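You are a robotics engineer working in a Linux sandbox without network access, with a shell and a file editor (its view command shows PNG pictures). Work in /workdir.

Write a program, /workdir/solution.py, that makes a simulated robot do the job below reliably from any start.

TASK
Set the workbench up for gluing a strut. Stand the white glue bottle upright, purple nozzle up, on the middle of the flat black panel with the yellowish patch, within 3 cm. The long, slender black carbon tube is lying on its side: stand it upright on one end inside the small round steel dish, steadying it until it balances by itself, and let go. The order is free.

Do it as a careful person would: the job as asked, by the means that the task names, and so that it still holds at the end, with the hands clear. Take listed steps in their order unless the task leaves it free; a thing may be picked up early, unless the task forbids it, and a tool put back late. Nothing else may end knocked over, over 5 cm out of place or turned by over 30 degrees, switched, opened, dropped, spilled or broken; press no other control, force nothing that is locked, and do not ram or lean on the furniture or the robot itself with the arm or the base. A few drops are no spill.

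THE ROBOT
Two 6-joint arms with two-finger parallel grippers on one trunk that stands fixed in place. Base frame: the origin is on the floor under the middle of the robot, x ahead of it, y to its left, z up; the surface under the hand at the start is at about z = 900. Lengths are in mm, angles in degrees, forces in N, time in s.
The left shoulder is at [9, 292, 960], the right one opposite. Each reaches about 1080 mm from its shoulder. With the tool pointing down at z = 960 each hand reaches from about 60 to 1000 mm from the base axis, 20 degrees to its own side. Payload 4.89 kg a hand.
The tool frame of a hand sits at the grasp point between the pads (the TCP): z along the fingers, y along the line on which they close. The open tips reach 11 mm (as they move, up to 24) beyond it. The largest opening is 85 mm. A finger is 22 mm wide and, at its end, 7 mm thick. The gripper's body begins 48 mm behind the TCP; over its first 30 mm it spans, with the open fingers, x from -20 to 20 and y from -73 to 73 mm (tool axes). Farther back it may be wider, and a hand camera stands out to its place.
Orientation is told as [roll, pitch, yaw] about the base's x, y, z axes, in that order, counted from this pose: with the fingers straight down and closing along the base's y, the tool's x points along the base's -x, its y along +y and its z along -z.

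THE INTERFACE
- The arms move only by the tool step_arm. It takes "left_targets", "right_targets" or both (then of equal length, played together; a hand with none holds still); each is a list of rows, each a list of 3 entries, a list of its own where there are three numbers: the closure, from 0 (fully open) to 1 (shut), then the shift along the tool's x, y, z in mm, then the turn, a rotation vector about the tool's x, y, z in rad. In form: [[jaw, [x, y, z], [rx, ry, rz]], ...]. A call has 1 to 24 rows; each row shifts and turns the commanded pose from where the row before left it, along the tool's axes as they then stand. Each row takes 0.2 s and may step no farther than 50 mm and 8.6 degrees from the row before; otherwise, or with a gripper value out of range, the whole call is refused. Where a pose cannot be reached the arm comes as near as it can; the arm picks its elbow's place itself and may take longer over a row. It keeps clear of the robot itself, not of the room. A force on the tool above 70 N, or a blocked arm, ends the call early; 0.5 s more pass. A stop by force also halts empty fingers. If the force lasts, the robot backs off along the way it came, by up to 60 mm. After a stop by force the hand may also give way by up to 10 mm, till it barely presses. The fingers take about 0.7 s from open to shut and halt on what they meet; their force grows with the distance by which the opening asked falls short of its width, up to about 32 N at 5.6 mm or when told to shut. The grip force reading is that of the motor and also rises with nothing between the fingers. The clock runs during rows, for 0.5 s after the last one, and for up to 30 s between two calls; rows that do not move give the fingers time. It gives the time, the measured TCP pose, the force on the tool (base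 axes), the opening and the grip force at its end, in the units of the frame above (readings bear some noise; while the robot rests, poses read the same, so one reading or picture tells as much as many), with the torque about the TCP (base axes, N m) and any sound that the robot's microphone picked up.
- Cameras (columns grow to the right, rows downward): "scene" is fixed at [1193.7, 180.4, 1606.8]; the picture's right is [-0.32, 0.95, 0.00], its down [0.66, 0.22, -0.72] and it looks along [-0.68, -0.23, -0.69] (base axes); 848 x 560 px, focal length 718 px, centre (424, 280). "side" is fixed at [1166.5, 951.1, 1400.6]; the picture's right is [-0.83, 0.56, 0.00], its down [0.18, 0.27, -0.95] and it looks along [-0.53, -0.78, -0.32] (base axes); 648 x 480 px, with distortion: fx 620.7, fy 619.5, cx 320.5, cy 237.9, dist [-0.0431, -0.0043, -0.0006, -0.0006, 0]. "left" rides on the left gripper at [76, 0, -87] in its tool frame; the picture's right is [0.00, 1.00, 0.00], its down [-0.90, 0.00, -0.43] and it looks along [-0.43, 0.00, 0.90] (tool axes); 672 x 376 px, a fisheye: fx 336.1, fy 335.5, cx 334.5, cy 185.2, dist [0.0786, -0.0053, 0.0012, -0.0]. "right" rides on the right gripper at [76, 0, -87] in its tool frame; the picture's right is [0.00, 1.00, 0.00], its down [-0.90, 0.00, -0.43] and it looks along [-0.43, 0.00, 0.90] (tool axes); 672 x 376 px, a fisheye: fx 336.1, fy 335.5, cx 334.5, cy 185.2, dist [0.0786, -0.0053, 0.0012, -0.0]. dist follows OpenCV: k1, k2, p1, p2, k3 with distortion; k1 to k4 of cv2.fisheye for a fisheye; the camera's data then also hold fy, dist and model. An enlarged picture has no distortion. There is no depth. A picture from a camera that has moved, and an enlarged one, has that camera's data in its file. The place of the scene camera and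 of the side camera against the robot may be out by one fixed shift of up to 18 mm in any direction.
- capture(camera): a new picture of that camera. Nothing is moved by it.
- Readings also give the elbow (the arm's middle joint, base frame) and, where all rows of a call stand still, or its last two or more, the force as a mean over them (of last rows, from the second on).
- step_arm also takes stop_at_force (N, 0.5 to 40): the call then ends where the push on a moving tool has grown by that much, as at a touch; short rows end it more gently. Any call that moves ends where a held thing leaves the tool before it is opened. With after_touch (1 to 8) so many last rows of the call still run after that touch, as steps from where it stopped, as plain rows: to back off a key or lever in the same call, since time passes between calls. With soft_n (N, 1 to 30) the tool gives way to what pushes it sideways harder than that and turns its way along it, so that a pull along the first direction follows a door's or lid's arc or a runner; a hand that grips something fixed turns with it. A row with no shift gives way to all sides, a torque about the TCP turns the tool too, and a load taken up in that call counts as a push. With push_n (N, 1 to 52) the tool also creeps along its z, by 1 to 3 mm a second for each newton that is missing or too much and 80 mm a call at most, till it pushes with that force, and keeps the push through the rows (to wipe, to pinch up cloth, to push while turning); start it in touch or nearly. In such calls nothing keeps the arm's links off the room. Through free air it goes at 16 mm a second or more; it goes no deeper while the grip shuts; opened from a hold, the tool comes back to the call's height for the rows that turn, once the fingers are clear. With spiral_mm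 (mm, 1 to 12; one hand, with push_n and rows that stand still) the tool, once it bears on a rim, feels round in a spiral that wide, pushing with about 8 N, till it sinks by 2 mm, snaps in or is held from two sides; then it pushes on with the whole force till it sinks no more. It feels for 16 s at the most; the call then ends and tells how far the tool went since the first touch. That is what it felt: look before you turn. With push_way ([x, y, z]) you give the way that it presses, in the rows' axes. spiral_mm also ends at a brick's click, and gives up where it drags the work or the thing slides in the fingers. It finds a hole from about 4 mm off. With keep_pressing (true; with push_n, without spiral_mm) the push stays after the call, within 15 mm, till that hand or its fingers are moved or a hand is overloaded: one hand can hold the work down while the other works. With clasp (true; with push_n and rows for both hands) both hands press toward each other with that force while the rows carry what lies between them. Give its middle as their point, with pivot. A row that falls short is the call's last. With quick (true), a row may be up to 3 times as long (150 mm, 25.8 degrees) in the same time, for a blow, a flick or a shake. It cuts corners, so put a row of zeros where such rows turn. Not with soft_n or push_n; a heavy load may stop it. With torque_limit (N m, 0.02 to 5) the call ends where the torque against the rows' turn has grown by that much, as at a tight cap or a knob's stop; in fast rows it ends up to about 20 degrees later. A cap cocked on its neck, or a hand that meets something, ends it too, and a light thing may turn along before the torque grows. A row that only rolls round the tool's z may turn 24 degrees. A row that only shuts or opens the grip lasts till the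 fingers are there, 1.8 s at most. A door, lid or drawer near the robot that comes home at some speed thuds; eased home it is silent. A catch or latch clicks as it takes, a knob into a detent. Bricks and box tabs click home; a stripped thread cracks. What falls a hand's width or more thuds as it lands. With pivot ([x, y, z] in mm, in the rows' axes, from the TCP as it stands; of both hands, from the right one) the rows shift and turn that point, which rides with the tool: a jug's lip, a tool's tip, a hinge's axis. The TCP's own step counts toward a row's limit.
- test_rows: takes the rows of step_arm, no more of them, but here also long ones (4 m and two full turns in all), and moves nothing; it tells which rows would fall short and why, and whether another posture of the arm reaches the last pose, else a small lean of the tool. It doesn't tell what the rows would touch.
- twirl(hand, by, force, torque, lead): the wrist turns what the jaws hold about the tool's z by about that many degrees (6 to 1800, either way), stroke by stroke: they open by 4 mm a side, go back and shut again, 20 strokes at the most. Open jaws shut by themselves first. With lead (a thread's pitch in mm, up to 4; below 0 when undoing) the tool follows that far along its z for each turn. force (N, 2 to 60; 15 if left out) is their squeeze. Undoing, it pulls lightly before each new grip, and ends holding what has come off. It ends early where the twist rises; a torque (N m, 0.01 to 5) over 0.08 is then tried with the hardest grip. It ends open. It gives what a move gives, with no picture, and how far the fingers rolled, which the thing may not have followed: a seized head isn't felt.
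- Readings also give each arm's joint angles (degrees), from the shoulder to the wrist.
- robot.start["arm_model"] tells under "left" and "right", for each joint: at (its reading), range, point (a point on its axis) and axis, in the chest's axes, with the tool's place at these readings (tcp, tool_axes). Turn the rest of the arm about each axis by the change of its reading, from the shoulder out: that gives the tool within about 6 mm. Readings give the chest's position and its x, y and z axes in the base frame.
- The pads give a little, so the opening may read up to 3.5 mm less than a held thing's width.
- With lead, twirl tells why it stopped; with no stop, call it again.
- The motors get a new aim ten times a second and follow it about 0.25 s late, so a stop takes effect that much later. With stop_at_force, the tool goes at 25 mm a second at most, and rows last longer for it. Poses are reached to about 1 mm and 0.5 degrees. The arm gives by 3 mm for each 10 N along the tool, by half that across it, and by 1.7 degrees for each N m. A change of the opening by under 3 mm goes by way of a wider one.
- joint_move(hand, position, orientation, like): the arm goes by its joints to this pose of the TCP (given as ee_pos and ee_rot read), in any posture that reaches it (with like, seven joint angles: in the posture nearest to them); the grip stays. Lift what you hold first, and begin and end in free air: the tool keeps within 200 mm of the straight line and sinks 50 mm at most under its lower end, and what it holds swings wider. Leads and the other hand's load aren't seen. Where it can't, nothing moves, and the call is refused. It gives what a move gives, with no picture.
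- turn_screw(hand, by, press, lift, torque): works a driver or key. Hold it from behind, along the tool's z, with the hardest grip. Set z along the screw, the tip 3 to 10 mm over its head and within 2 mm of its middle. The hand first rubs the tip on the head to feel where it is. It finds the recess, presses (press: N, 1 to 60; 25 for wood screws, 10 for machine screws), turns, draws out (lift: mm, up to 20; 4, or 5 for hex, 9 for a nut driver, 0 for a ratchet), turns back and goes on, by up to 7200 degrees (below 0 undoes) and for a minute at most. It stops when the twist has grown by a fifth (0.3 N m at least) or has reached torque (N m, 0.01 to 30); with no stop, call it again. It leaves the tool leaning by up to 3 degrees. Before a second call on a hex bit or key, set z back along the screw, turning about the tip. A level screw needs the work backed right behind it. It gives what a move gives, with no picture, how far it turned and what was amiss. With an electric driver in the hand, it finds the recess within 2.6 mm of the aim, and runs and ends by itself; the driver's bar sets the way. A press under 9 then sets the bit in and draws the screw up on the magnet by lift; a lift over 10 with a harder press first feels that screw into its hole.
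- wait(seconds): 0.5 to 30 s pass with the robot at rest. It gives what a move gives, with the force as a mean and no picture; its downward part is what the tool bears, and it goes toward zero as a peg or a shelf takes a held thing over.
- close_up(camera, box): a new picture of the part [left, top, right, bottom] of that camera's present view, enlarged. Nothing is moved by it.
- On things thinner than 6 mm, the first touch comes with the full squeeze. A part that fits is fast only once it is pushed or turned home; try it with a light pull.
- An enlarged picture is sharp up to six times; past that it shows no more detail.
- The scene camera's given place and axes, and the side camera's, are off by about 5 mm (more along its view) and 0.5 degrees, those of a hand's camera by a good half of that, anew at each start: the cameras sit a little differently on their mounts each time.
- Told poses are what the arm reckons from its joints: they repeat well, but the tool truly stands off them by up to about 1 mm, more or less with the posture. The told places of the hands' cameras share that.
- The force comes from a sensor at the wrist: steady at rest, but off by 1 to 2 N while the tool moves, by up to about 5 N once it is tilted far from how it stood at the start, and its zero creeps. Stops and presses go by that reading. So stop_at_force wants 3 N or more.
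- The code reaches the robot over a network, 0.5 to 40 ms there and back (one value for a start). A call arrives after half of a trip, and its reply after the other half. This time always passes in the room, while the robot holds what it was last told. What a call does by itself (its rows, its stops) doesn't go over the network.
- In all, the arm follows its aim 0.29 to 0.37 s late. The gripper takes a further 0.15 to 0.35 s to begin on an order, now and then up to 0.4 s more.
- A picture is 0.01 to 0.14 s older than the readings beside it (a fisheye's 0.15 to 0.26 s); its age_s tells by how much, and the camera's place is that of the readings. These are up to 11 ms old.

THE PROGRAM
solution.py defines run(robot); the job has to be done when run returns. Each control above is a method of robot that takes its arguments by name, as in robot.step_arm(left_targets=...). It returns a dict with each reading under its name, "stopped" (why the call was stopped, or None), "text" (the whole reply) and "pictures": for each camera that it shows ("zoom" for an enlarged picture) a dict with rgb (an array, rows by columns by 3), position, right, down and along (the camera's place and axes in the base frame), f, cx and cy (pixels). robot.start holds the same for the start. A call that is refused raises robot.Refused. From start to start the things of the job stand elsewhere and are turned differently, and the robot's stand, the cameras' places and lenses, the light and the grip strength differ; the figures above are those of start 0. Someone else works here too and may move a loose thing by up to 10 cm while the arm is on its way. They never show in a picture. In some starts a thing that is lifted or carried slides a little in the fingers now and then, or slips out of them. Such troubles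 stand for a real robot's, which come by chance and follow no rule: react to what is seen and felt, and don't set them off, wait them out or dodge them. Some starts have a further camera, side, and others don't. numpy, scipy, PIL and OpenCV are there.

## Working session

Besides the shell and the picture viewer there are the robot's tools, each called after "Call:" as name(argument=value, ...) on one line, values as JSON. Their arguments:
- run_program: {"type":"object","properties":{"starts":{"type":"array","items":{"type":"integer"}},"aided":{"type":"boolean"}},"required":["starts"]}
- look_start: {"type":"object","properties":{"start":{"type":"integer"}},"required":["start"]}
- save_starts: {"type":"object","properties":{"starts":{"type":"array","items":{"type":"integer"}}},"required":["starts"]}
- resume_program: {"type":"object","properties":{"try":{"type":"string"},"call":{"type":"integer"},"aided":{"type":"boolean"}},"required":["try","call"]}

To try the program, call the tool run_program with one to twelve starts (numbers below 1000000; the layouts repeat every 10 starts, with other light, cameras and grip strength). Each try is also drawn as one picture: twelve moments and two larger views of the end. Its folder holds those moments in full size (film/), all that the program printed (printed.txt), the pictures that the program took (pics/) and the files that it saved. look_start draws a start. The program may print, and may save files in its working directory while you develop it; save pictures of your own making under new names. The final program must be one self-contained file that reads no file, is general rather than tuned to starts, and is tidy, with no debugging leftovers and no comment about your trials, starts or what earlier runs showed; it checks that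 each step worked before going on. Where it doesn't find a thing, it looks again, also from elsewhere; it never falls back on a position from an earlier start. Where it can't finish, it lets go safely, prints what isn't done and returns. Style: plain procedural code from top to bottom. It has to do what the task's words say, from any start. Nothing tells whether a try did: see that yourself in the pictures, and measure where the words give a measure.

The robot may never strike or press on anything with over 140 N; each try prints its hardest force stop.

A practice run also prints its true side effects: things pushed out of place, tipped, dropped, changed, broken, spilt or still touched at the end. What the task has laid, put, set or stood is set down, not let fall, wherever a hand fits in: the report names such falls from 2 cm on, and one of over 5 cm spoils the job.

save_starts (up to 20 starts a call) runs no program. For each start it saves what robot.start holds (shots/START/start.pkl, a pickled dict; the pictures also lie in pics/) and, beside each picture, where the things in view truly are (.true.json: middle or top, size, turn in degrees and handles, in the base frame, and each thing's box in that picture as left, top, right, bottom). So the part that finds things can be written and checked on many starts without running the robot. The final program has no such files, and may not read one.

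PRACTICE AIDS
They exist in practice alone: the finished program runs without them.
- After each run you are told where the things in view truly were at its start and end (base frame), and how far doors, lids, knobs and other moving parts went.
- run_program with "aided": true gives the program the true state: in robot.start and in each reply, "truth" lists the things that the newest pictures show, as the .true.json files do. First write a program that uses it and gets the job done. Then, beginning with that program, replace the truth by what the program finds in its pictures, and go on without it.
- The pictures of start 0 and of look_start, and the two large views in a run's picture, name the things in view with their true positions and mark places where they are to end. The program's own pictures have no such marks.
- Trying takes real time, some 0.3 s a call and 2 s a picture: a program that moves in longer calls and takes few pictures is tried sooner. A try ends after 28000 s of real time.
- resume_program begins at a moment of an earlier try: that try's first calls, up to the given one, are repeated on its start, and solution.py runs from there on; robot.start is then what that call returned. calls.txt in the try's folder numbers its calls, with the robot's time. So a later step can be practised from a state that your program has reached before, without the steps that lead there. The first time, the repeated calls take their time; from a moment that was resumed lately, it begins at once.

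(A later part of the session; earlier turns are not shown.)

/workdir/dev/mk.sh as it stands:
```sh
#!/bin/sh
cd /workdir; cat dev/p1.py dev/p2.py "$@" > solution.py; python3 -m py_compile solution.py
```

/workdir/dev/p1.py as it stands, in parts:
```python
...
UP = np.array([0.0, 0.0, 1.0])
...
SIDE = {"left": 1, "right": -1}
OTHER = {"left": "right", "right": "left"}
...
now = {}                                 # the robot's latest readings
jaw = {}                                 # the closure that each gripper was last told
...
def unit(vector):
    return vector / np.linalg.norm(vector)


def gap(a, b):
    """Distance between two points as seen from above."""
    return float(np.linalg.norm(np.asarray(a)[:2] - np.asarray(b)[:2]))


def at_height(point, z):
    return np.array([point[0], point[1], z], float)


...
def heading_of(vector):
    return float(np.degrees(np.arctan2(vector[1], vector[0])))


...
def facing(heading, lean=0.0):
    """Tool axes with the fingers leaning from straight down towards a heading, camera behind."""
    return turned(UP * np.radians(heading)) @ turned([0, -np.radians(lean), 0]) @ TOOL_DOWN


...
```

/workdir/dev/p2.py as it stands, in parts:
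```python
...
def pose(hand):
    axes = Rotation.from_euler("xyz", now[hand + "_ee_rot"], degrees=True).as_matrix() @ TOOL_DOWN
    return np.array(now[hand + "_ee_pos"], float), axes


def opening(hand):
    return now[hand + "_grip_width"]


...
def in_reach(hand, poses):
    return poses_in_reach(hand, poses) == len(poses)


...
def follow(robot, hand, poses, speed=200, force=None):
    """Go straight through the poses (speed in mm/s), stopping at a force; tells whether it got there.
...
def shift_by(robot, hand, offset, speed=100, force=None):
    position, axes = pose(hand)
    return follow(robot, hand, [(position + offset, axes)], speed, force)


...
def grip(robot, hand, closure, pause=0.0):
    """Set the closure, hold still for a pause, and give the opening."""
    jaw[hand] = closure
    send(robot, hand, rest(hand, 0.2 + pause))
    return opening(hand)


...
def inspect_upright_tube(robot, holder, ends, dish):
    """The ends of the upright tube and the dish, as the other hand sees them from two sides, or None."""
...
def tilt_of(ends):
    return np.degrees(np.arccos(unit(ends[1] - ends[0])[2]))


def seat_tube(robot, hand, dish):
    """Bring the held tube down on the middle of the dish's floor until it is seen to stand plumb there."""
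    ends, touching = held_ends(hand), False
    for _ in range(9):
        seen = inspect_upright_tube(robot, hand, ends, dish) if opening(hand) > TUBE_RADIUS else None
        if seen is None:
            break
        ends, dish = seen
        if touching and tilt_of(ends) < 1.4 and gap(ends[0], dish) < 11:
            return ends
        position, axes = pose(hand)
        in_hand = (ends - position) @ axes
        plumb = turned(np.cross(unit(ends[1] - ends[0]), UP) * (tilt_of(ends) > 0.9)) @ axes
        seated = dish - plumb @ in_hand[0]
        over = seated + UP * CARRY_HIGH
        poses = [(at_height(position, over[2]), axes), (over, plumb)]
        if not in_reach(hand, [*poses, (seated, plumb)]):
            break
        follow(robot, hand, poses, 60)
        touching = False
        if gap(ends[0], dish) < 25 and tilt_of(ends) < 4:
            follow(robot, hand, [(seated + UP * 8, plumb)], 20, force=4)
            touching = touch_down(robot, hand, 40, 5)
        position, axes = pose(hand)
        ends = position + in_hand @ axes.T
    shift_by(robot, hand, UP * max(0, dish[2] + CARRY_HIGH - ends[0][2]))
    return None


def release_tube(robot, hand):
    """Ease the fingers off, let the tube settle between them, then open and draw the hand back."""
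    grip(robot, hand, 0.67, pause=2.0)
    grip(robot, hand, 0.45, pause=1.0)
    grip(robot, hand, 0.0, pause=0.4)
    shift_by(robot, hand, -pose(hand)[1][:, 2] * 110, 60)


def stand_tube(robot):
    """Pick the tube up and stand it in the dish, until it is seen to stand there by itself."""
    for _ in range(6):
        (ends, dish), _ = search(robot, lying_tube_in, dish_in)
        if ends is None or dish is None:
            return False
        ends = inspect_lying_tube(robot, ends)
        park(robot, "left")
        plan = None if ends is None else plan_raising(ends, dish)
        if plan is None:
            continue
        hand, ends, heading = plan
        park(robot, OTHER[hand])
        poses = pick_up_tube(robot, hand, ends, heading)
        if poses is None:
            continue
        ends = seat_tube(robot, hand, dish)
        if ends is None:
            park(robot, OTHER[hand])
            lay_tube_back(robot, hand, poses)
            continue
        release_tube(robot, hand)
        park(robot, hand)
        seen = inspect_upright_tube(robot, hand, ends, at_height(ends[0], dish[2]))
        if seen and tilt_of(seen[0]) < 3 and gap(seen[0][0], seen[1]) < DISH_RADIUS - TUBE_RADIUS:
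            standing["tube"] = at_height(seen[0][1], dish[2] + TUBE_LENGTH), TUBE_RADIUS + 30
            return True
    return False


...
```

Call:
run_program(starts=[20,21,22,23,24,25,26,27,28,29], aided=true)

```text
start 20: the program ran to its end; ended at 384 s after 337 calls; force stops 0; side effects: carbon tube is still touched; picture: runs/024_start20/film.png
truly, at the start (base frame, mm): glue bottle middle [619.0, -366.0, 987.0], turned 172.0 degrees; carbon panel middle [700.0, 272.0, 902.0], turned -7.0 degrees; carbon tube middle [603.0, -50.0, 911.0], turned -90.0 degrees; steel dish middle [740.0, -20.0, 921.0], turned -90.0 degrees; short red lead middle [870.0, -253.0, 916.0], turned -90.0 degrees; clamped circuit board middle [870.0, -290.0, 909.0], turned -90.0 degrees
truly, at the end (base frame, mm): glue bottle middle [695.0, 275.0, 991.0], turned 91.0 degrees; carbon panel middle [700.0, 272.0, 902.0], turned -7.0 degrees; carbon tube middle [738.0, -20.0, 1169.0], turned 146.0 degrees; steel dish middle [740.0, -20.0, 921.0], turned -90.0 degrees; near jig screw middle [874.0, -64.0, 924.0], turned to 0.0 degrees (shut 0.0, open 612.0); carbon motor plate middle [870.0, -100.0, 921.0], turned -97.0 degrees; outer jig screw middle [866.0, -136.0, 924.0], turned to 0.0 degrees (shut 0.0, open 612.0); assembly jig middle [870.0, -100.0, 910.0], turned -97.0 degrees; brushless motor middle [870.0, 90.0, 923.0], turned -90.0 degrees; short red lead middle [870.0, -253.0, 916.0], turned -90.0 degrees; battery pack middle [1025.0, 0.0, 925.0], turned -8.0 degrees; clamped circuit board middle [870.0, -290.0, 909.0], turned -90.0 degrees; battery pack middle [1045.0, -65.0, 925.0], turned 4.0 degrees; soldering iron middle [992.0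, -200.0, 938.0], turned 180.0 degrees; battery pack middle [1040.0, 75.0, 925.0], turned 11.0 degrees; iron rest top [1025.0, -200.0, 930.0], turned -90.0 degrees
truly, parts that move: shrink sleeve slides from -12 (shut) to 76 (open) mm: -0 at the start, -0 to -0 on the way, -0 at the end; outer jig screw turns from 0 (shut) to 612 (open) degrees: 0 at the start, 0 to 0 on the way, 0 at the end; near jig screw turns from 0 (shut) to 612 (open) degrees: 0 at the start, 0 to 0 on the way, 0 at the end; hot air switch turns from 0 (shut) to 24 (open) degrees: -0 at the start, -0 to -0 on the way, -0 at the end; wrench jaw slides from -4 (shut) to 16 (open) mm: 0 at the start, 0 to 0 on the way, 0 at the end

start 21: the program ran to its end; ended at 388 s after 337 calls; force stops 0; side effects: carbon tube is still touched; picture: runs/024_start21/film.png
truly, at the start (base frame, mm): glue bottle middle [625.0, -384.0, 987.0], turned -39.0 degrees; carbon panel middle [638.0, 274.0, 902.0], turned 38.0 degrees; carbon tube middle [603.0, -100.0, 911.0], turned -90.0 degrees; steel dish middle [740.0, -70.0, 921.0], turned -90.0 degrees
truly, at the end (base frame, mm): glue bottle middle [637.0, 270.0, 991.0], turned -90.0 degrees; carbon panel middle [638.0, 274.0, 902.0], turned 39.0 degrees; carbon tube middle [741.0, -71.0, 1169.0], turned 147.0 degrees; steel dish middle [740.0, -70.0, 921.0], turned -90.0 degrees; carbon motor plate middle [870.0, -150.0, 921.0], turned -97.0 degrees; outer jig screw middle [866.0, -186.0, 924.0], turned to 0.0 degrees (shut 0.0, open 612.0); assembly jig middle [870.0, -150.0, 910.0], turned -97.0 degrees; brushless motor middle [870.0, 40.0, 923.0], turned -90.0 degrees; short red lead middle [870.0, -303.0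, 916.0], turned -90.0 degrees; battery pack middle [1025.0, -50.0, 925.0], turned -8.0 degrees; clamped circuit board middle [870.0, -340.0, 909.0], turned -90.0 degrees; battery pack middle [1045.0, -115.0, 925.0], turned 4.0 degrees; soldering iron middle [992.0, -250.0, 938.0], turned 180.0 degrees; battery pack middle [1040.0, 25.0, 925.0], turned 11.0 degrees; iron rest top [1025.0, -250.0, 930.0], turned -90.0 degrees
truly, parts that move: shrink sleeve slides from -12 (shut) to 76 (open) mm: -0 at the start, -0 to -0 on the way, -0 at the end; outer jig screw turns from 0 (shut) to 612 (open) degrees: 0 at the start, 0 to 0 on the way, 0 at the end; near jig screw turns from 0 (shut) to 612 (open) degrees: 0 at the start, 0 to 0 on the way, 0 at the end; hot air switch turns from 0 (shut) to 24 (open) degrees: -0 at the start, -0 to -0 on the way, -0 at the end; wrench thumb screw turns from -315 (shut) to 1440 (open) degrees: 0 at the start, 0 to 0 on the way, 0 at the end

start 22: the program ran to its end; ended at 374 s after 325 calls; force stops 0; side effects: carbon tube is still touched; picture: runs/024_start22/film.png
truly, at the start (base frame, mm): glue bottle middle [730.0, -147.0, 987.0], turned -136.0 degrees; carbon panel middle [742.0, 425.0, 902.0], turned -108.0 degrees; carbon tube middle [653.0, -50.0, 911.0], turned -90.0 degrees; steel dish middle [790.0, -20.0, 921.0], turned -90.0 degrees
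truly, at the end (base frame, mm): glue bottle middle [734.0, 422.0, 991.0], turned -88.0 degrees; carbon panel middle [742.0, 425.0, 902.0], turned -108.0 degrees; carbon tube middle [789.0, -20.0, 1169.0], turned 143.0 degrees; steel dish middle [790.0, -20.0, 921.0], turned -90.0 degrees; carbon motor plate middle [920.0, -100.0, 921.0], turned -97.0 degrees; assembly jig middle [920.0, -100.0, 910.0], turned -97.0 degrees; brushless motor middle [920.0, 90.0, 923.0], turned -90.0 degrees; battery pack middle [1075.0, 0.0, 925.0], turned -8.0 degrees; clamped circuit board middle [920.0, -290.0, 909.0], turned -90.0 degrees; battery pack middle [1095.0, -65.0, 925.0], turned 4.0 degrees; soldering iron middle [1042.0, -200.0, 938.0], turned 180.0 degrees; battery pack middle [1090.0, 75.0, 925.0], turned 11.0 degrees; iron rest top [1075.0, -200.0, 930.0], turned -90.0 degrees
truly, parts that move: shrink sleeve slides from -12 (shut) to 76 (open) mm: -0 at the start, -0 to -0 on the way, -0 at the end; outer jig screw turns from 0 (shut) to 612 (open) degrees: 0 at the start, 0 to 0 on the way, 0 at the end; near jig screw turns from 0 (shut) to 612 (open) degrees: 0 at the start, 0 to 0 on the way, 0 at the end; wrench jaw slides from -4 (shut) to 16 (open) mm: 0 at the start, 0 to 0 on the way, 0 at the end; wrench thumb screw turns from -315 (shut) to 1440 (open) degrees: 0 at the start, 0 to 0 on the way, 0 at the end

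start 23: the program ran to its end; ended at 417 s after 352 calls; force stops 0; side effects: carbon tube is still touched; picture: runs/024_start23/film.png
truly, at the start (base frame, mm): glue bottle middle [710.0, -283.0, 987.0], turned -108.0 degrees; carbon panel middle [639.0, 349.0, 902.0], turned -76.0 degrees; carbon tube middle [553.0, -50.0, 911.0], turned -90.0 degrees; steel dish middle [690.0, -20.0, 921.0], turned -90.0 degrees
truly, at the end (base frame, mm): glue bottle middle [641.0, 350.0, 991.0], turned -88.0 degrees; carbon panel middle [639.0, 349.0, 902.0], turned -76.0 degrees; carbon tube middle [688.0, -22.0, 1169.0], turned 147.0 degrees; steel dish middle [690.0, -20.0, 921.0], turned -90.0 degrees; near jig screw middle [824.0, -64.0, 924.0], turned to 0.0 degrees (shut 0.0, open 612.0); carbon motor plate middle [820.0, -100.0, 921.0], turned -97.0 degrees; outer jig screw middle [816.0, -136.0, 924.0], turned to 0.0 degrees (shut 0.0, open 612.0); assembly jig middle [820.0, -100.0, 910.0], turned -97.0 degrees; brushless motor middle [820.0, 90.0, 923.0], turned -90.0 degrees; short red lead middle [820.0, -253.0, 916.0], turned -90.0 degrees; battery pack middle [975.0, 0.0, 925.0], turned -8.0 degrees; clamped circuit board middle [820.0, -290.0, 909.0], turned -90.0 degrees; battery pack middle [995.0, -65.0, 925.0], turned 4.0 degrees; soldering iron middle [942.0, -200.0, 938.0], turned 180.0 degrees; battery pack middle [990.0, 75.0, 925.0], turned 11.0 degrees; iron rest top [975.0, -200.0, 930.0], turned -90.0 degrees
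truly, parts that move: shrink sleeve slides from -12 (shut) to 76 (open) mm: -0 at the start, -0 to -0 on the way, -0 at the end; outer jig screw turns from 0 (shut) to 612 (open) degrees: 0 at the start, 0 to 0 on the way, 0 at the end; near jig screw turns from 0 (shut) to 612 (open) degrees: 0 at the start, 0 to 0 on the way, 0 at the end; hot air switch turns from 0 (shut) to 24 (open) degrees: -0 at the start, -0 to -0 on the way, -0 at the end; wrench thumb screw turns from -315 (shut) to 1440 (open) degrees: 0 at the start, 0 to 0 on the way, 0 at the end; wrench jaw slides from -4 (shut) to 16 (open) mm: 0 at the start, 0 to 0 on the way, 0 at the end

start 24: the program ran to its end; ended at 386 s after 328 calls; force stops 0; side effects: carbon tube is still touched; picture: runs/024_start24/film.png
truly, at the start (base frame, mm): glue bottle middle [669.0, -188.0, 987.0], turned 12.0 degrees; carbon panel middle [610.0, 313.0, 902.0], turned 1.0 degrees; carbon tube middle [553.0, -100.0, 911.0], turned -90.0 degrees; steel dish middle [690.0, -70.0, 921.0], turned -90.0 degrees; brushless motor middle [820.0, 40.0, 923.0], turned -90.0 degrees
truly, at the end (base frame, mm): glue bottle middle [604.0, 313.0, 991.0], turned 93.0 degrees; carbon panel middle [610.0, 313.0, 902.0], turned 1.0 degrees; carbon tube middle [688.0, -69.0, 1169.0], turned -58.0 degrees; steel dish middle [690.0, -70.0, 921.0], turned -90.0 degrees; carbon motor plate middle [820.0, -150.0, 921.0], turned -97.0 degrees; assembly jig middle [820.0, -150.0, 910.0], turned -97.0 degrees; brushless motor middle [820.0, 40.0, 923.0], turned -90.0 degrees; short red lead middle [820.0, -303.0, 916.0], turned -90.0 degrees; battery pack middle [975.0, -50.0, 925.0], turned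 -8.0 degrees; clamped circuit board middle [820.0, -340.0, 909.0], turned -90.0 degrees; battery pack middle [995.0, -115.0, 925.0], turned 4.0 degrees; soldering iron middle [942.0, -250.0, 938.0], turned 180.0 degrees; battery pack middle [990.0, 25.0, 925.0], turned 11.0 degrees; iron rest top [975.0, -250.0, 930.0], turned -90.0 degrees
truly, parts that move: shrink sleeve slides from -12 (shut) to 76 (open) mm: -0 at the start, -0 to -0 on the way, -0 at the end; outer jig screw turns from 0 (shut) to 612 (open) degrees: 0 at the start, 0 to 0 on the way, 0 at the end; near jig screw turns from 0 (shut) to 612 (open) degrees: 0 at the start, 0 to 0 on the way, 0 at the end; wrench thumb screw turns from -315 (shut) to 1440 (open) degrees: 0 at the start, 0 to 0 on the way, 0 at the end; wrench jaw slides from -4 (shut) to 16 (open) mm: 0 at the start, 0 to 0 on the way, 0 at the end

start 25: the program ran to its end; ended at 263 s after 227 calls; force stops 0; side effects: carbon tube is still touched; picture: runs/024_start25/film.png
truly, at the start (base frame, mm): glue bottle middle [777.0, -478.0, 987.0], turned -148.0 degrees; carbon panel middle [646.0, 339.0, 902.0], turned -166.0 degrees; carbon tube middle [653.0, -50.0, 911.0], turned -90.0 degrees; steel dish middle [790.0, -20.0, 921.0], turned -90.0 degrees
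truly, at the end (base frame, mm): glue bottle middle [777.0, -478.0, 987.0], turned -148.0 degrees; carbon panel middle [646.0, 339.0, 902.0], turned -166.0 degrees; carbon tube middle [789.0, -20.0, 1169.0], turned -58.0 degrees; steel dish middle [790.0, -20.0, 921.0], turned -90.0 degrees; carbon motor plate middle [920.0, -100.0, 921.0], turned -97.0 degrees; assembly jig middle [920.0, -100.0, 910.0], turned -97.0 degrees; brushless motor middle [920.0, 90.0, 923.0], turned -90.0 degrees; short red lead middle [920.0, -253.0, 916.0], turned -90.0 degrees; battery pack middle [1075.0, 0.0, 925.0], turned -8.0 degrees; clamped circuit board middle [920.0, -290.0, 909.0], turned -90.0 degrees; battery pack middle [1095.0, -65.0, 925.0], turned 4.0 degrees; soldering iron middle [1042.0, -200.0, 938.0], turned 180.0 degrees; battery pack middle [1090.0, 75.0, 925.0], turned 11.0 degrees; iron rest top [1075.0, -200.0, 930.0], turned -90.0 degrees
truly, parts that move: near jig screw turns from 0 (shut) to 612 (open) degrees: 0 at the start, 0 to 0 on the way, 0 at the end; outer jig screw turns from 0 (shut) to 612 (open) degrees: 0 at the start, 0 to 0 on the way, 0 at the end

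start 26: the program ran to its end; ended at 383 s after 339 calls; force stops 0; side effects: carbon tube is still touched; picture: runs/024_start26/film.png
truly, at the start (base frame, mm): glue bottle middle [611.0, -424.0, 987.0], turned -22.0 degrees; carbon panel middle [638.0, 208.0, 902.0], turned 15.0 degrees; carbon tube middle [653.0, -100.0, 911.0], turned -90.0 degrees; steel dish middle [790.0, -70.0, 921.0], turned -90.0 degrees
truly, at the end (base frame, mm): glue bottle middle [638.0, 206.0, 991.0], turned -89.0 degrees; carbon panel middle [638.0, 208.0, 902.0], turned 15.0 degrees; carbon tube middle [791.0, -70.0, 1168.0], turned 150.0 degrees; steel dish middle [790.0, -70.0, 921.0], turned -90.0 degrees; carbon motor plate middle [920.0, -150.0, 921.0], turned -97.0 degrees; assembly jig middle [920.0, -150.0, 910.0], turned -97.0 degrees; brushless motor middle [920.0, 40.0, 923.0], turned -90.0 degrees; battery pack middle [1075.0, -50.0, 925.0], turned -8.0 degrees; clamped circuit board middle [920.0, -340.0, 909.0], turned -90.0 degrees; battery pack middle [1095.0, -115.0, 925.0], turned 4.0 degrees; battery pack middle [1090.0, 25.0, 925.0], turned 11.0 degrees; soldering iron middle [1042.0, -250.0, 938.0], turned 180.0 degrees; iron rest top [1075.0, -250.0, 930.0], turned -90.0 degrees
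truly, parts that move: shrink sleeve slides from -12 (shut) to 76 (open) mm: -0 at the start, -0 to -0 on the way, -0 at the end; outer jig screw turns from 0 (shut) to 612 (open) degrees: 0 at the start, 0 to 0 on the way, 0 at the end; hot air switch turns from 0 (shut) to 24 (open) degrees: -0 at the start, -0 to -0 on the way, -0 at the end; near jig screw turns from 0 (shut) to 612 (open) degrees: 0 at the start, 0 to 0 on the way, 0 at the end

start 27: the program ran to its end; ended at 403 s after 345 calls; force stops 0; side effects: carbon tube is still touched; picture: runs/024_start27/film.png
truly, at the start (base frame, mm): glue bottle middle [541.0, -212.0, 987.0], turned 68.0 degrees; carbon panel middle [626.0, 300.0, 902.0], turned 164.0 degrees; carbon tube middle [603.0, -50.0, 911.0], turned -90.0 degrees; steel dish middle [740.0, -20.0, 921.0], turned -90.0 degrees; brushless motor middle [870.0, 90.0, 923.0], turned -90.0 degrees; short red lead middle [870.0, -253.0, 916.0], turned -90.0 degrees; carbon motor plate middle [870.0, -100.0, 921.0], turned -97.0 degrees
truly, at the end (base frame, mm): glue bottle middle [623.0, 297.0, 991.0], turned 92.0 degrees; carbon panel middle [626.0, 300.0, 902.0], turned 164.0 degrees; carbon tube middle [741.0, -19.0, 1169.0], turned -95.0 degrees; steel dish middle [740.0, -20.0, 921.0], turned -90.0 degrees; carbon motor plate middle [870.0, -100.0, 921.0], turned -97.0 degrees; assembly jig middle [870.0, -100.0, 910.0], turned -97.0 degrees; brushless motor middle [870.0, 90.0, 923.0], turned -90.0 degrees; short red lead middle [870.0, -253.0, 916.0], turned -90.0 degrees; battery pack middle [1025.0, 0.0, 925.0], turned -8.0 degrees; clamped circuit board middle [870.0, -290.0, 909.0],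 turned -90.0 degrees; battery pack middle [1045.0, -65.0, 925.0], turned 4.0 degrees; soldering iron middle [992.0, -200.0, 938.0], turned 180.0 degrees; battery pack middle [1040.0, 75.0, 925.0], turned 11.0 degrees; iron rest top [1025.0, -200.0, 930.0], turned -90.0 degrees
truly, parts that move: shrink sleeve slides from -12 (shut) to 76 (open) mm: -0 at the start, -0 to -0 on the way, -0 at the end; outer jig screw turns from 0 (shut) to 612 (open) degrees: 0 at the start, 0 to 0 on the way, 0 at the end; near jig screw turns from 0 (shut) to 612 (open) degrees: 0 at the start, 0 to 0 on the way, 0 at the end

start 28: the program ran to its end; ended at 265 s after 228 calls; force stops 0; side effects: carbon tube is still touched; picture: runs/024_start28/film.png
truly, at the start (base frame, mm): glue bottle middle [698.0, -476.0, 987.0], turned -53.0 degrees; carbon panel middle [654.0, 410.0, 902.0], turned 140.0 degrees; carbon tube middle [603.0, -50.0, 911.0], turned -90.0 degrees; steel dish middle [740.0, -20.0, 921.0], turned -90.0 degrees; brushless motor middle [870.0, 90.0, 923.0], turned -90.0 degrees
truly, at the end (base frame, mm): glue bottle middle [698.0, -476.0, 987.0], turned -53.0 degrees; carbon panel middle [654.0, 410.0, 902.0], turned 140.0 degrees; carbon tube middle [738.0, -19.0, 1169.0], turned 148.0 degrees; steel dish middle [740.0, -20.0, 921.0], turned -90.0 degrees; carbon motor plate middle [870.0, -100.0, 921.0], turned -97.0 degrees; assembly jig middle [870.0, -100.0, 910.0], turned -97.0 degrees; brushless motor middle [870.0, 90.0, 923.0], turned -90.0 degrees; short red lead middle [870.0, -253.0, 916.0], turned -90.0 degrees; battery pack middle [1025.0, 0.0, 925.0], turned -8.0 degrees; clamped circuit board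 middle [870.0, -290.0, 909.0], turned -90.0 degrees; battery pack middle [1045.0, -65.0, 925.0], turned 4.0 degrees; soldering iron middle [992.0, -200.0, 938.0], turned 180.0 degrees; battery pack middle [1040.0, 75.0, 925.0], turned 11.0 degrees; iron rest top [1025.0, -200.0, 930.0], turned -90.0 degrees
truly, parts that move: near jig screw turns from 0 (shut) to 612 (open) degrees: 0 at the start, 0 to 0 on the way, 0 at the end; outer jig screw turns from 0 (shut) to 612 (open) degrees: 0 at the start, 0 to 0 on the way, 0 at the end

start 29: the program ran to its end; ended at 269 s after 228 calls; force stops 0; side effects: carbon tube is still touched; picture: runs/024_start29/film.png
truly, at the start (base frame, mm): glue bottle middle [710.0, -454.0, 987.0], turned 50.0 degrees; carbon panel middle [655.0, 445.0, 902.0], turned 119.0 degrees; carbon tube middle [603.0, 0.0, 911.0], turned -90.0 degrees; steel dish middle [740.0, 30.0, 921.0], turned -90.0 degrees; brushless motor middle [870.0, 140.0, 923.0], turned -90.0 degrees
truly, at the end (base frame, mm): glue bottle middle [710.0, -454.0, 987.0], turned 50.0 degrees; carbon panel middle [655.0, 445.0, 902.0], turned 119.0 degrees; carbon tube middle [737.0, 32.0, 1169.0], turned 161.0 degrees; steel dish middle [740.0, 30.0, 921.0], turned -90.0 degrees; carbon motor plate middle [870.0, -50.0, 921.0], turned -97.0 degrees; assembly jig middle [870.0, -50.0, 910.0], turned -97.0 degrees; brushless motor middle [870.0, 140.0, 923.0], turned -90.0 degrees; short red lead middle [870.0, -203.0, 916.0], turned -90.0 degrees; battery pack middle [1025.0, 50.0, 925.0], turned -8.0 degrees; clamped circuit board middle [870.0, -240.0, 909.0], turned -90.0 degrees; battery pack middle [1045.0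, -15.0, 925.0], turned 4.0 degrees; battery pack middle [1040.0, 125.0, 925.0], turned 11.0 degrees; soldering iron middle [992.0, -150.0, 938.0], turned 180.0 degrees; iron rest top [1025.0, -150.0, 930.0], turned -90.0 degrees
truly, parts that move: near jig screw turns from 0 (shut) to 612 (open) degrees: 0 at the start, 0 to 0 on the way, 0 at the end; outer jig screw turns from 0 (shut) to 612 (open) degrees: 0 at the start, 0 to 0 on the way, 0 at the end
```

```bash
cd /workdir && for d in runs/024_start2*; do echo "== $d"; cat $d/wobble.txt; done
```

```text
== runs/024_start20
short 3.4 wide 28 w 21.7/21.7 g 35.2/11.5 z_in_hand 13.9 lean 0/0 eased 0 amp 1.4/2.8 
short 3.4 wide 28 w 21.7/21.7 g 34.6/11.6 z_in_hand 13.8 lean 0/0 eased 0 amp 0.0/0.0 
short 3.4 wide 25.5 w 21.7/21.7 g 35.0/11.9 z_in_hand 13.6 lean 0/-1 eased 0 amp 0.7/2.1 
short 4.2 wide 28 w 21.7/21.7 g 34.5/15.0 z_in_hand 14.0 lean 1/-1 eased 0 amp 1.4/2.1 
short 3.4 wide 36 w 21.7/21.7 g 34.6/12.4 z_in_hand 14.1 lean 1/-1 eased 0 amp 1.4/2.8 
short 0 wide 28 w 21.7/21.7 g 35.0/35.0 z_in_hand 13.4 lean 0/-1 eased 0 amp 0.0/0.0 
short 0 wide 28 w 21.7/21.7 g 35.0/35.0 z_in_hand 13.7 lean 1/-1 eased 0 amp 0.7/2.1 
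== runs/024_start21
short 3.4 wide 28 w 21.6/21.6 g 26.6/9.3 z_in_hand 13.5 lean -1/-1 eased 0 amp 0.0/0.0 
short 3.4 wide 28 w 21.6/21.6 g 26.1/9.1 z_in_hand 14.1 lean 0/0 eased 0 amp 0.0/0.0 
short 3.4 wide 25.5 w 21.6/21.6 g 27.2/8.8 z_in_hand 13.6 lean -1/1 eased 0 amp 1.4/2.8 
short 4.2 wide 28 w 21.6/21.6 g 26.4/11.8 z_in_hand 14.8 lean 1/-1 eased 0 amp 0.7/0.7 
short 3.4 wide 36 w 21.6/21.6 g 26.9/8.9 z_in_hand 13.6 lean 0/0 eased 0 amp 0.7/0.7 
short 0 wide 28 w 21.6/21.6 g 26.7/26.7 z_in_hand 13.6 lean 1/-1 eased 0 amp 1.4/1.4 
short 0 wide 28 w 21.6/21.6 g 27.1/27.1 z_in_hand 13.1 lean -0/-1 eased 0 amp 0.0/0.0 
== runs/024_start22
short 3.4 wide 28 w 21.6/21.6 g 43.6/15.3 z_in_hand 14.2 lean 1/-1 eased 0 amp 1.4/2.1 
short 3.4 wide 28 w 21.6/21.6 g 43.9/15.3 z_in_hand 13.6 lean -1/-1 eased 0 amp 2.8/1.4 
short 3.4 wide 25.5 w 21.6/21.6 g 43.5/15.3 z_in_hand 14.6 lean 0/-1 eased 0 amp 0.7/2.1 
short 4.2 wide 28 w 21.6/21.6 g 44.2/19.4 z_in_hand 14.5 lean 0/0 eased 1 amp 0.7/0.7 
short 3.4 wide 36 w 21.6/21.6 g 44.0/15.2 z_in_hand 14.3 lean 1/-1 eased 0 amp 0.0/0.0 
short 0 wide 28 w 21.6/21.6 g 43.8/43.8 z_in_hand 14.6 lean 1/-1 eased 0 amp 1.4/1.4 
short 0 wide 28 w 21.6/21.6 g 44.0/44.0 z_in_hand 13.4 lean -1/-1 eased 0 amp 0.7/1.4 
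== runs/024_start23
short 3.4 wide 28 w 21.6/21.6 g 22.9/8.0 z_in_hand 14.2 lean 0/0 eased 0 amp 1.4/0.7 
short 3.4 wide 28 w 21.6/21.6 g 22.9/7.7 z_in_hand 14.9 lean 0/0 eased 0 amp 0.7/0.7 
short 3.4 wide 25.5 w 21.6/21.6 g 23.1/8.1 z_in_hand 14.9 lean 0/-1 eased 0 amp 0.0/0.0 
short 4.2 wide 28 w 21.6/21.6 g 22.9/10.3 z_in_hand 14.8 lean 0/0 eased 1 amp 1.4/2.8 
short 3.4 wide 36 w 21.6/21.6 g 22.8/8.3 z_in_hand 15.2 lean 1/-1 eased 1 amp 0.7/0.7 
short 0 wide 28 w 21.6/21.6 g 23.3/23.3 z_in_hand 15.1 lean 1/-1 eased 0 amp 0.7/0.7 
short 0 wide 28 w 21.6/21.6 g 22.7/22.7 z_in_hand 15.1 lean 1/-1 eased 0 amp 1.4/2.1 
== runs/024_start24
short 3.4 wide 28 w 21.6/21.6 g 26.7/9.3 z_in_hand 14.4 lean 1/1 eased 0 amp 0.7/0.7 
short 3.4 wide 28 w 21.6/21.6 g 26.2/8.7 z_in_hand 13.9 lean 1/1 eased 0 amp 0.0/0.0 
short 3.4 wide 25.5 w 21.6/21.6 g 26.3/9.4 z_in_hand 13.2 lean -1/1 eased 0 amp 0.7/0.7 
short 4.2 wide 28 w 21.6/21.6 g 26.6/11.7 z_in_hand 13.1 lean -1/1 eased 0 amp 0.7/2.1 
short 3.4 wide 36 w 21.6/21.6 g 26.7/9.4 z_in_hand 13.6 lean 1/1 eased 1 amp 0.7/0.7 
short 0 wide 28 w 21.6/21.6 g 27.0/27.0 z_in_hand 13.7 lean 1/1 eased 0 amp 0.0/0.0 
short 0 wide 28 w 21.6/21.6 g 26.5/26.5 z_in_hand 13.6 lean 0/0 eased 0 amp 2.1/2.1 
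== runs/024_start25
short 3.4 wide 28 w 21.6/21.6 g 26.0/8.9 z_in_hand 14.4 lean 1/1 eased 0 amp 0.0/0.0 
short 3.4 wide 28 w 21.6/21.6 g 25.7/9.1 z_in_hand 14.0 lean 0/0 eased 0 amp 1.4/1.4 
short 3.4 wide 25.5 w 21.6/21.6 g 26.3/9.0 z_in_hand 13.7 lean 0/0 eased 0 amp 2.8/1.4 
short 4.2 wide 28 w 21.6/21.6 g 25.9/11.2 z_in_hand 13.9 lean -0/1 eased 0 amp 0.0/0.0 
short 3.4 wide 36 w 21.6/21.6 g 25.6/8.5 z_in_hand 13.8 lean 0/0 eased 0 amp 0.7/0.7 
short 0 wide 28 w 21.6/21.6 g 25.3/25.3 z_in_hand 13.6 lean -0/1 eased 0 amp 0.7/0.7 
short 0 wide 28 w 21.6/21.6 g 25.8/25.8 z_in_hand 13.4 lean 0/0 eased 0 amp 1.4/1.4 
== runs/024_start26
short 3.4 wide 28 w 21.6/21.6 g 20.7/6.9 z_in_hand 14.6 lean 1/0 eased 0 amp 0.0/0.0 
short 3.4 wide 28 w 21.6/21.6 g 20.4/6.6 z_in_hand 13.4 lean 1/-1 eased 0 amp 2.1/2.1 
short 3.4 wide 25.5 w 21.6/21.6 g 20.5/7.0 z_in_hand 12.4 lean 0/0 eased 0 amp 0.7/0.7 
short 4.2 wide 28 w 21.6/21.6 g 20.5/9.1 z_in_hand 12.8 lean 0/0 eased 0 amp 2.8/1.4 
short 3.4 wide 36 w 21.6/21.6 g 20.5/6.8 z_in_hand 12.2 lean 0/0 eased 0 amp 0.7/0.7 
short 0 wide 28 w 21.6/21.6 g 21.0/21.0 z_in_hand 11.8 lean 0/0 eased 0 amp 0.0/0.0 
short 0 wide 28 w 21.6/21.6 g 21.0/21.0 z_in_hand 11.7 lean 0/0 eased 0 amp 0.7/0.7 
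== runs/024_start27
short 3.4 wide 28 w 21.7/21.7 g 27.2/9.7 z_in_hand 13.8 lean -1/1 eased 0 amp 0.0/0.0 
short 3.4 wide 28 w 21.7/21.7 g 27.7/9.2 z_in_hand 15.4 lean 1/1 eased 0 amp 0.0/0.0 
short 3.4 wide 25.5 w 21.7/21.7 g 27.7/10.2 z_in_hand 14.3 lean 0/0 eased 0 amp 0.7/0.7 
short 4.2 wide 28 w 21.7/21.7 g 27.9/15.1 z_in_hand 14.6 lean -1/-1 eased 0 amp 1.4/1.4 
short 3.4 wide 36 w 21.7/21.7 g 27.6/9.3 z_in_hand 16.1 lean 2/1 eased 0 amp 0.7/0.7 
short 0 wide 28 w 21.7/21.7 g 27.7/27.7 z_in_hand 15.5 lean 0/0 eased 0 amp 0.0/0.0 
short 0 wide 28 w 21.7/21.7 g 27.1/27.1 z_in_hand 14.9 lean 0/0 eased 0 amp 0.0/0.0 
== runs/024_start28
short 3.4 wide 28 w 21.6/21.6 g 44.7/15.2 z_in_hand 14.3 lean 0/0 eased 0 amp 0.0/0.0 
short 3.4 wide 28 w 21.6/21.6 g 44.9/15.4 z_in_hand 14.6 lean 1/-1 eased 0 amp 4.2/0.7 
short 3.4 wide 25.5 w 21.6/21.6 g 45.2/15.7 z_in_hand 14.5 lean 0/-1 eased 0 amp 1.4/2.8 
short 4.2 wide 28 w 21.6/21.6 g 44.9/19.8 z_in_hand 14.8 lean 0/0 eased 0 amp 1.4/1.4 
short 3.4 wide 36 w 21.6/21.6 g 45.0/15.7 z_in_hand 14.5 lean 0/0 eased 0 amp 2.1/2.1 
short 0 wide 28 w 21.6/21.6 g 44.6/44.6 z_in_hand 14.9 lean 1/-1 eased 0 amp 2.1/2.1 
short 0 wide 28 w 21.6/21.6 g 44.9/44.9 z_in_hand 14.8 lean 0/0 eased 0 amp 0.7/0.7 
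== runs/024_start29
short 3.4 wide 28 w 21.6/21.6 g 25.2/10.5 z_in_hand 13.9 lean 0/0 eased 0 amp 9.9/3.6 
short 3.4 wide 28 w 21.6/21.6 g 25.7/10.5 z_in_hand 13.8 lean 0/0 eased 0 amp 0.0/0.0 
short 3.4 wide 25.5 w 21.6/21.6 g 25.2/10.6 z_in_hand 14.2 lean 0/0 eased 0 amp 0.7/0.7 
short 4.2 wide 28 w 21.6/21.6 g 24.8/12.7 z_in_hand 14.4 lean 0/0 eased 0 amp 0.0/0.0 
short 3.4 wide 36 w 21.6/21.6 g 24.6/10.2 z_in_hand 13.4 lean -1/-1 eased 0 amp 0.7/0.7 
short 0 wide 28 w 21.6/21.6 g 25.1/25.1 z_in_hand 14.6 lean 1/-1 eased 0 amp 0.0/0.0 
short 0 wide 28 w 21.6/21.6 g 25.0/25.0 z_in_hand 14.0 lean 0/0 eased 0 amp 0.7/0.7 
```

```bash
cd /workdir && cp dev/p2.py dev/p2_before_cage.py && python3 - <<'EOF'
s = open('dev/p2.py').read()
old = s[s.index('def release_tube(robot, hand):'):s.index('def stand_tube(robot):')]
new = '''def flank_tube(robot, holder, ends):
    """Put the other hand's fingers close round the tube's head, square to the holder's; tells if it could."""
    helper = OTHER[holder]
    heading = heading_of(pose(holder)[1][:, 2]) - 90 * SIDE[helper]
    neck = ends[1] - unit(ends[1] - ends[0]) * 45
    for lean in (70, 85, 60):
        axes = facing(heading, lean)
        before = neck - axes[:, 2] * 110, axes
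        if in_reach(helper, [before, (neck, axes)]) and follow(robot, helper, [before], 150):
            if follow(robot, helper, [(neck, axes)], 60):
                grip(robot, helper, 0.58)
                return True
            follow(robot, helper, [before], 60)
    return False


def release_tube(robot, holder, ends):
    """Let the tube go, steady it between the fingers of both hands till it is still, and draw them back.

    Fingers that open can flick the tube out past their tips, which is the way that the other hand bars.
    """
    hands = [holder, OTHER[holder]] if flank_tube(robot, holder, ends) else [holder]
    grip(robot, holder, 0.67, pause=4.0)
    for hand in hands:
        grip(robot, hand, 0.0, pause=1.0)
        shift_by(robot, hand, -pose(hand)[1][:, 2] * 110, 60)


'''
s = s.replace(old, new).replace("        release_tube(robot, hand)\n", "        release_tube(robot, hand, ends)\n")
open('dev/p2.py', 'w').write(s)
EOF
cat > dev/watch2.py <<'EOF'

# ---- development harness: caged release with the truth printed
import time
def _c(robot, cam='left'):
    r = robot.capture(camera=cam)
    t = [t for t in r['truth'] if t['name'] == 'carbon tube']
    return np.array(t[0]['centre']) if t else np.full(3, np.nan)
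def _series(robot, tag, n=14):
    out = []
    R = pose('right')[1]
    for k in range(n):
        d = (_c(robot, 'right') - _c0) @ R
        out.append(f'{d[2]:.0f}/{d[1]:.0f}'); time.sleep(0.08)
    print(tag, 't', round(now['time_s'], 2), 'w', opening('right'), opening('left'), ' '.join(out))
def run(robot):
    global _c0
    now.update(robot.start); jaw.update(left=0.0, right=1.0)
    _c0 = _c(robot)
    ends = np.array([[784.0, -18.8, 896.5], [787.0, -17.4, 1296.5]])
    print(flank_tube(robot, 'right', ends), pose('left')[0], now['left_joint angles'])
    robot.capture(camera='scene'); robot.capture(camera='left')
    _series(robot, 'caged', 1)
    grip(robot, 'right', 0.67)
    _series(robot, 'released', 30)
    for hand in ('right', 'left'):
        grip(robot, hand, 0.0, pause=1.0); _series(robot, 'open', 3)
        shift_by(robot, hand, -pose(hand)[1][:, 2] * 110, 60); _series(robot, 'back', 3)
EOF
dev/mk.sh dev/watch2.py
```

```text
(no output)
```

Call:
resume_program(try="018_start22", call=207, aided=true)

```text
start 22: the program ran to its end; ended at 345 s after 54 calls; force stops 0; side effects: none; picture: runs/025_start22/film.png
truly, at the start (base frame, mm): glue bottle middle [730.0, -147.0, 987.0], turned -136.0 degrees; carbon panel middle [742.0, 425.0, 902.0], turned -108.0 degrees; carbon tube middle [653.0, -50.0, 911.0], turned -90.0 degrees; steel dish middle [790.0, -20.0, 921.0], turned -90.0 degrees
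truly, at the end (base frame, mm): glue bottle middle [733.0, 421.0, 991.0], turned -89.0 degrees; carbon panel middle [742.0, 425.0, 902.0], turned -107.0 degrees; carbon tube middle [788.0, -19.0, 1107.0], turned -158.0 degrees; steel dish middle [790.0, -20.0, 921.0], turned -90.0 degrees; outer jig screw middle [916.0, -136.0, 924.0], turned to 0.0 degrees (shut 0.0, open 612.0); carbon motor plate middle [920.0, -100.0, 921.0], turned -97.0 degrees; near jig screw middle [924.0, -64.0, 924.0], turned to 0.0 degrees (shut 0.0, open 612.0); assembly jig middle [920.0, -100.0, 910.0], turned -97.0 degrees; brushless motor middle [920.0, 90.0, 923.0], turned -90.0 degrees; clamped circuit board middle [920.0, -290.0, 909.0], turned -90.0 degrees; soldering iron middle [1042.0, -200.0, 938.0], turned 180.0 degrees; battery pack middle [1075.0, 0.0, 925.0], turned -8.0 degrees; battery pack middle [1095.0, -65.0, 925.0], turned 4.0 degrees; iron rest top [1075.0, -200.0, 930.0], turned -90.0 degrees
truly, parts that move: near jig screw turns from 0 (shut) to 612 (open) degrees: 0 at the start, 0 to 0 on the way, 0 at the end; outer jig screw turns from 0 (shut) to 612 (open) degrees: 0 at the start, 0 to 0 on the way, 0 at the end
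True [ 787.   -17.9 1252. ] [13.8, 27.5, 0.0, 76.3, 170.5, 61.0, -11.8]
caged t 327.3 w 21.6 36.1 0/0
released t 328.7 w 28.3 36.1 2/-1 0/0 -4/-0 -3/-0 1/-1 -1/-1 -4/-0 -3/-0 -1/-1 -3/-0 -3/-0 -1/-0 -3/-0 -1/-0 -3/-0 -2/-1 -2/-1 -2/-1 -2/-1 -2/-1 -2/-1 -2/-1 -2/-1 -2/-1 -2/-1 -2/-1 -2/-1 -2/-1 -2/-1 -2/-1
open t 334.9 w 84.8 36.1 -2/-1 -2/-1 -2/-1
back t 338.3 w 84.8 36.1 -2/-1 -2/-1 -2/-1
open t 341.1 w 84.8 84.8 -2/-1 -2/-1 -2/-1
back t 344.4 w 84.8 84.8 -2/-1 -2/-1 -2/-1
```

View /workdir/runs/025_start22/film.png

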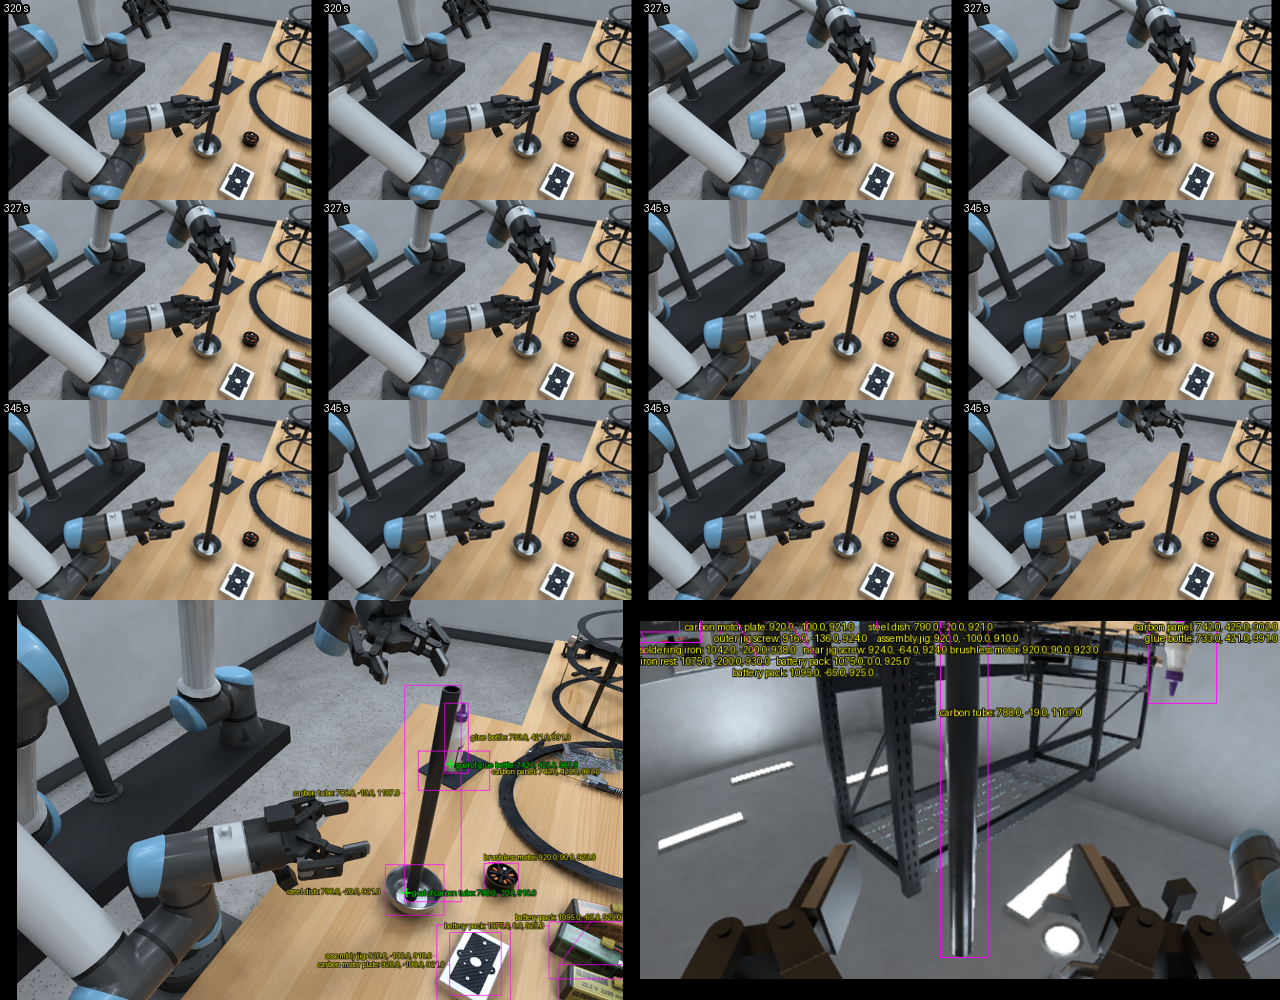

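```bash
cd /workdir && cat dev/trace.py
```

```text
# ---- development tracing
import functools as _ft, time as _time, pickle as _pk
_log=open('log.txt','w');_depth=[0]
def _f(x):
    if isinstance(x,dict):
        if 'rgb' in x: return 'view'
        return '{'+' '.join(f'{k}:{_f(v)}' for k,v in x.items())+'}'
    if isinstance(x,np.ndarray):
        if x.size>12: return 'arr'
        if x.shape==(3,3): return 'R'+str(Rotation.from_matrix(x@TOOL_DOWN).as_euler('xyz',degrees=True).round().astype(int).tolist())
        return str(x.round(1).tolist())
    if isinstance(x,(list,tuple)):
        return '['+' '.join(_f(v) for v in x)+']' if len(x)<5 else f'[{len(x)}: {_f(x[0])} .. {_f(x[-1])}]'
    if isinstance(x,(float,np.floating)): return f'{x:.2f}'
    if callable(x) or type(x).__name__=='Robot': return ''
    return str(x)
def _wrap(name,args=True):
    fn=globals()[name]
    def w(*a,**k):
        _depth[0]+=1;t=_time.process_time()
        try: r=fn(*a,**k)
        finally: _depth[0]-=1
        extra=''
        if name in('follow','grip','touch_down'):
            h=a[1];extra=f" at {now[h+'_ee_pos']} w{now[h+'_grip_width']} F{now[h+'_wrist_force']} {(now['stopped'] or '')[:75]}"
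        if name=='inspect_upright_tube' and r: extra=f' tilt {tilt_of(r[0]):.2f} off {gap(r[0][0],r[1]):.1f}'
        _log.write(f"{now.get('time_s')} {' '*_depth[0]}{name} {_f(list(a[1:] if name!='has_slid' else a[2:])) if args else ''} -> {_f(r)}{extra}\n");_log.flush()
        return r
    globals()[name]=w
import warnings as _w;_w.simplefilter('ignore')
for _n in 'follow grip touch_down has_slid'.split(): _wrap(_n)
for _n in 'best_match cap_in bottle_in plan_carry dish_has_moved carry_bottle plan_righting right_bottle place_bottle inspect_lying_tube plan_raising pick_up_tube lay_tube_back inspect_upright_tube seat_tube stand_tube bottle_is_on_panel fit_tube'.split(): _wrap(_n,False)
_fr=find_route;_nr=[0]
def find_route(b,s,g):
    r=_fr(b,s,g);im=cv2.cvtColor((~b).astype(np.uint8)*255,cv2.COLOR_GRAY2BGR)
    for p in r: cv2.circle(im,tuple(int(v) for v in cell_of(p)[::-1]),2,(0,0,255),-1)
    cv2.imwrite(f'route{_nr[0]}.png',im);_nr[0]+=1;return r
```

```bash
cd /workdir && python3 - <<'EOF'
s = open('dev/p2.py').read()
a = """        if touching and tilt_of(ends) < 1.4 and gap(ends[0], dish) < 11:
            return ends
"""
b = """        if touching and tilt_of(ends) < 1.4 and gap(ends[0], dish) < 11:
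            return ends + UP * (dish[2] - ends[0][2])
"""
assert a in s; s = s.replace(a, b)
a = "seen = inspect_upright_tube(robot, hand, ends, at_height(ends[0], dish[2]))"
assert a in s; s = s.replace(a, "seen = inspect_upright_tube(robot, hand, ends, ends[0])")
a = '''"""Bring the held tube down on the middle of the dish's floor until it is seen to stand plumb there."""'''
assert a in s; s = s.replace(a, '''"""Set the held tube on the middle of the dish's floor till it is seen plumb; gives its ends, or None."""''')
open('dev/p2.py', 'w').write(s)
EOF
sed -i 's/seat_tube stand_tube/seat_tube flank_tube stand_tube/' dev/trace.py; dev/mk.sh dev/trace.py
```

```text
(no output)
```

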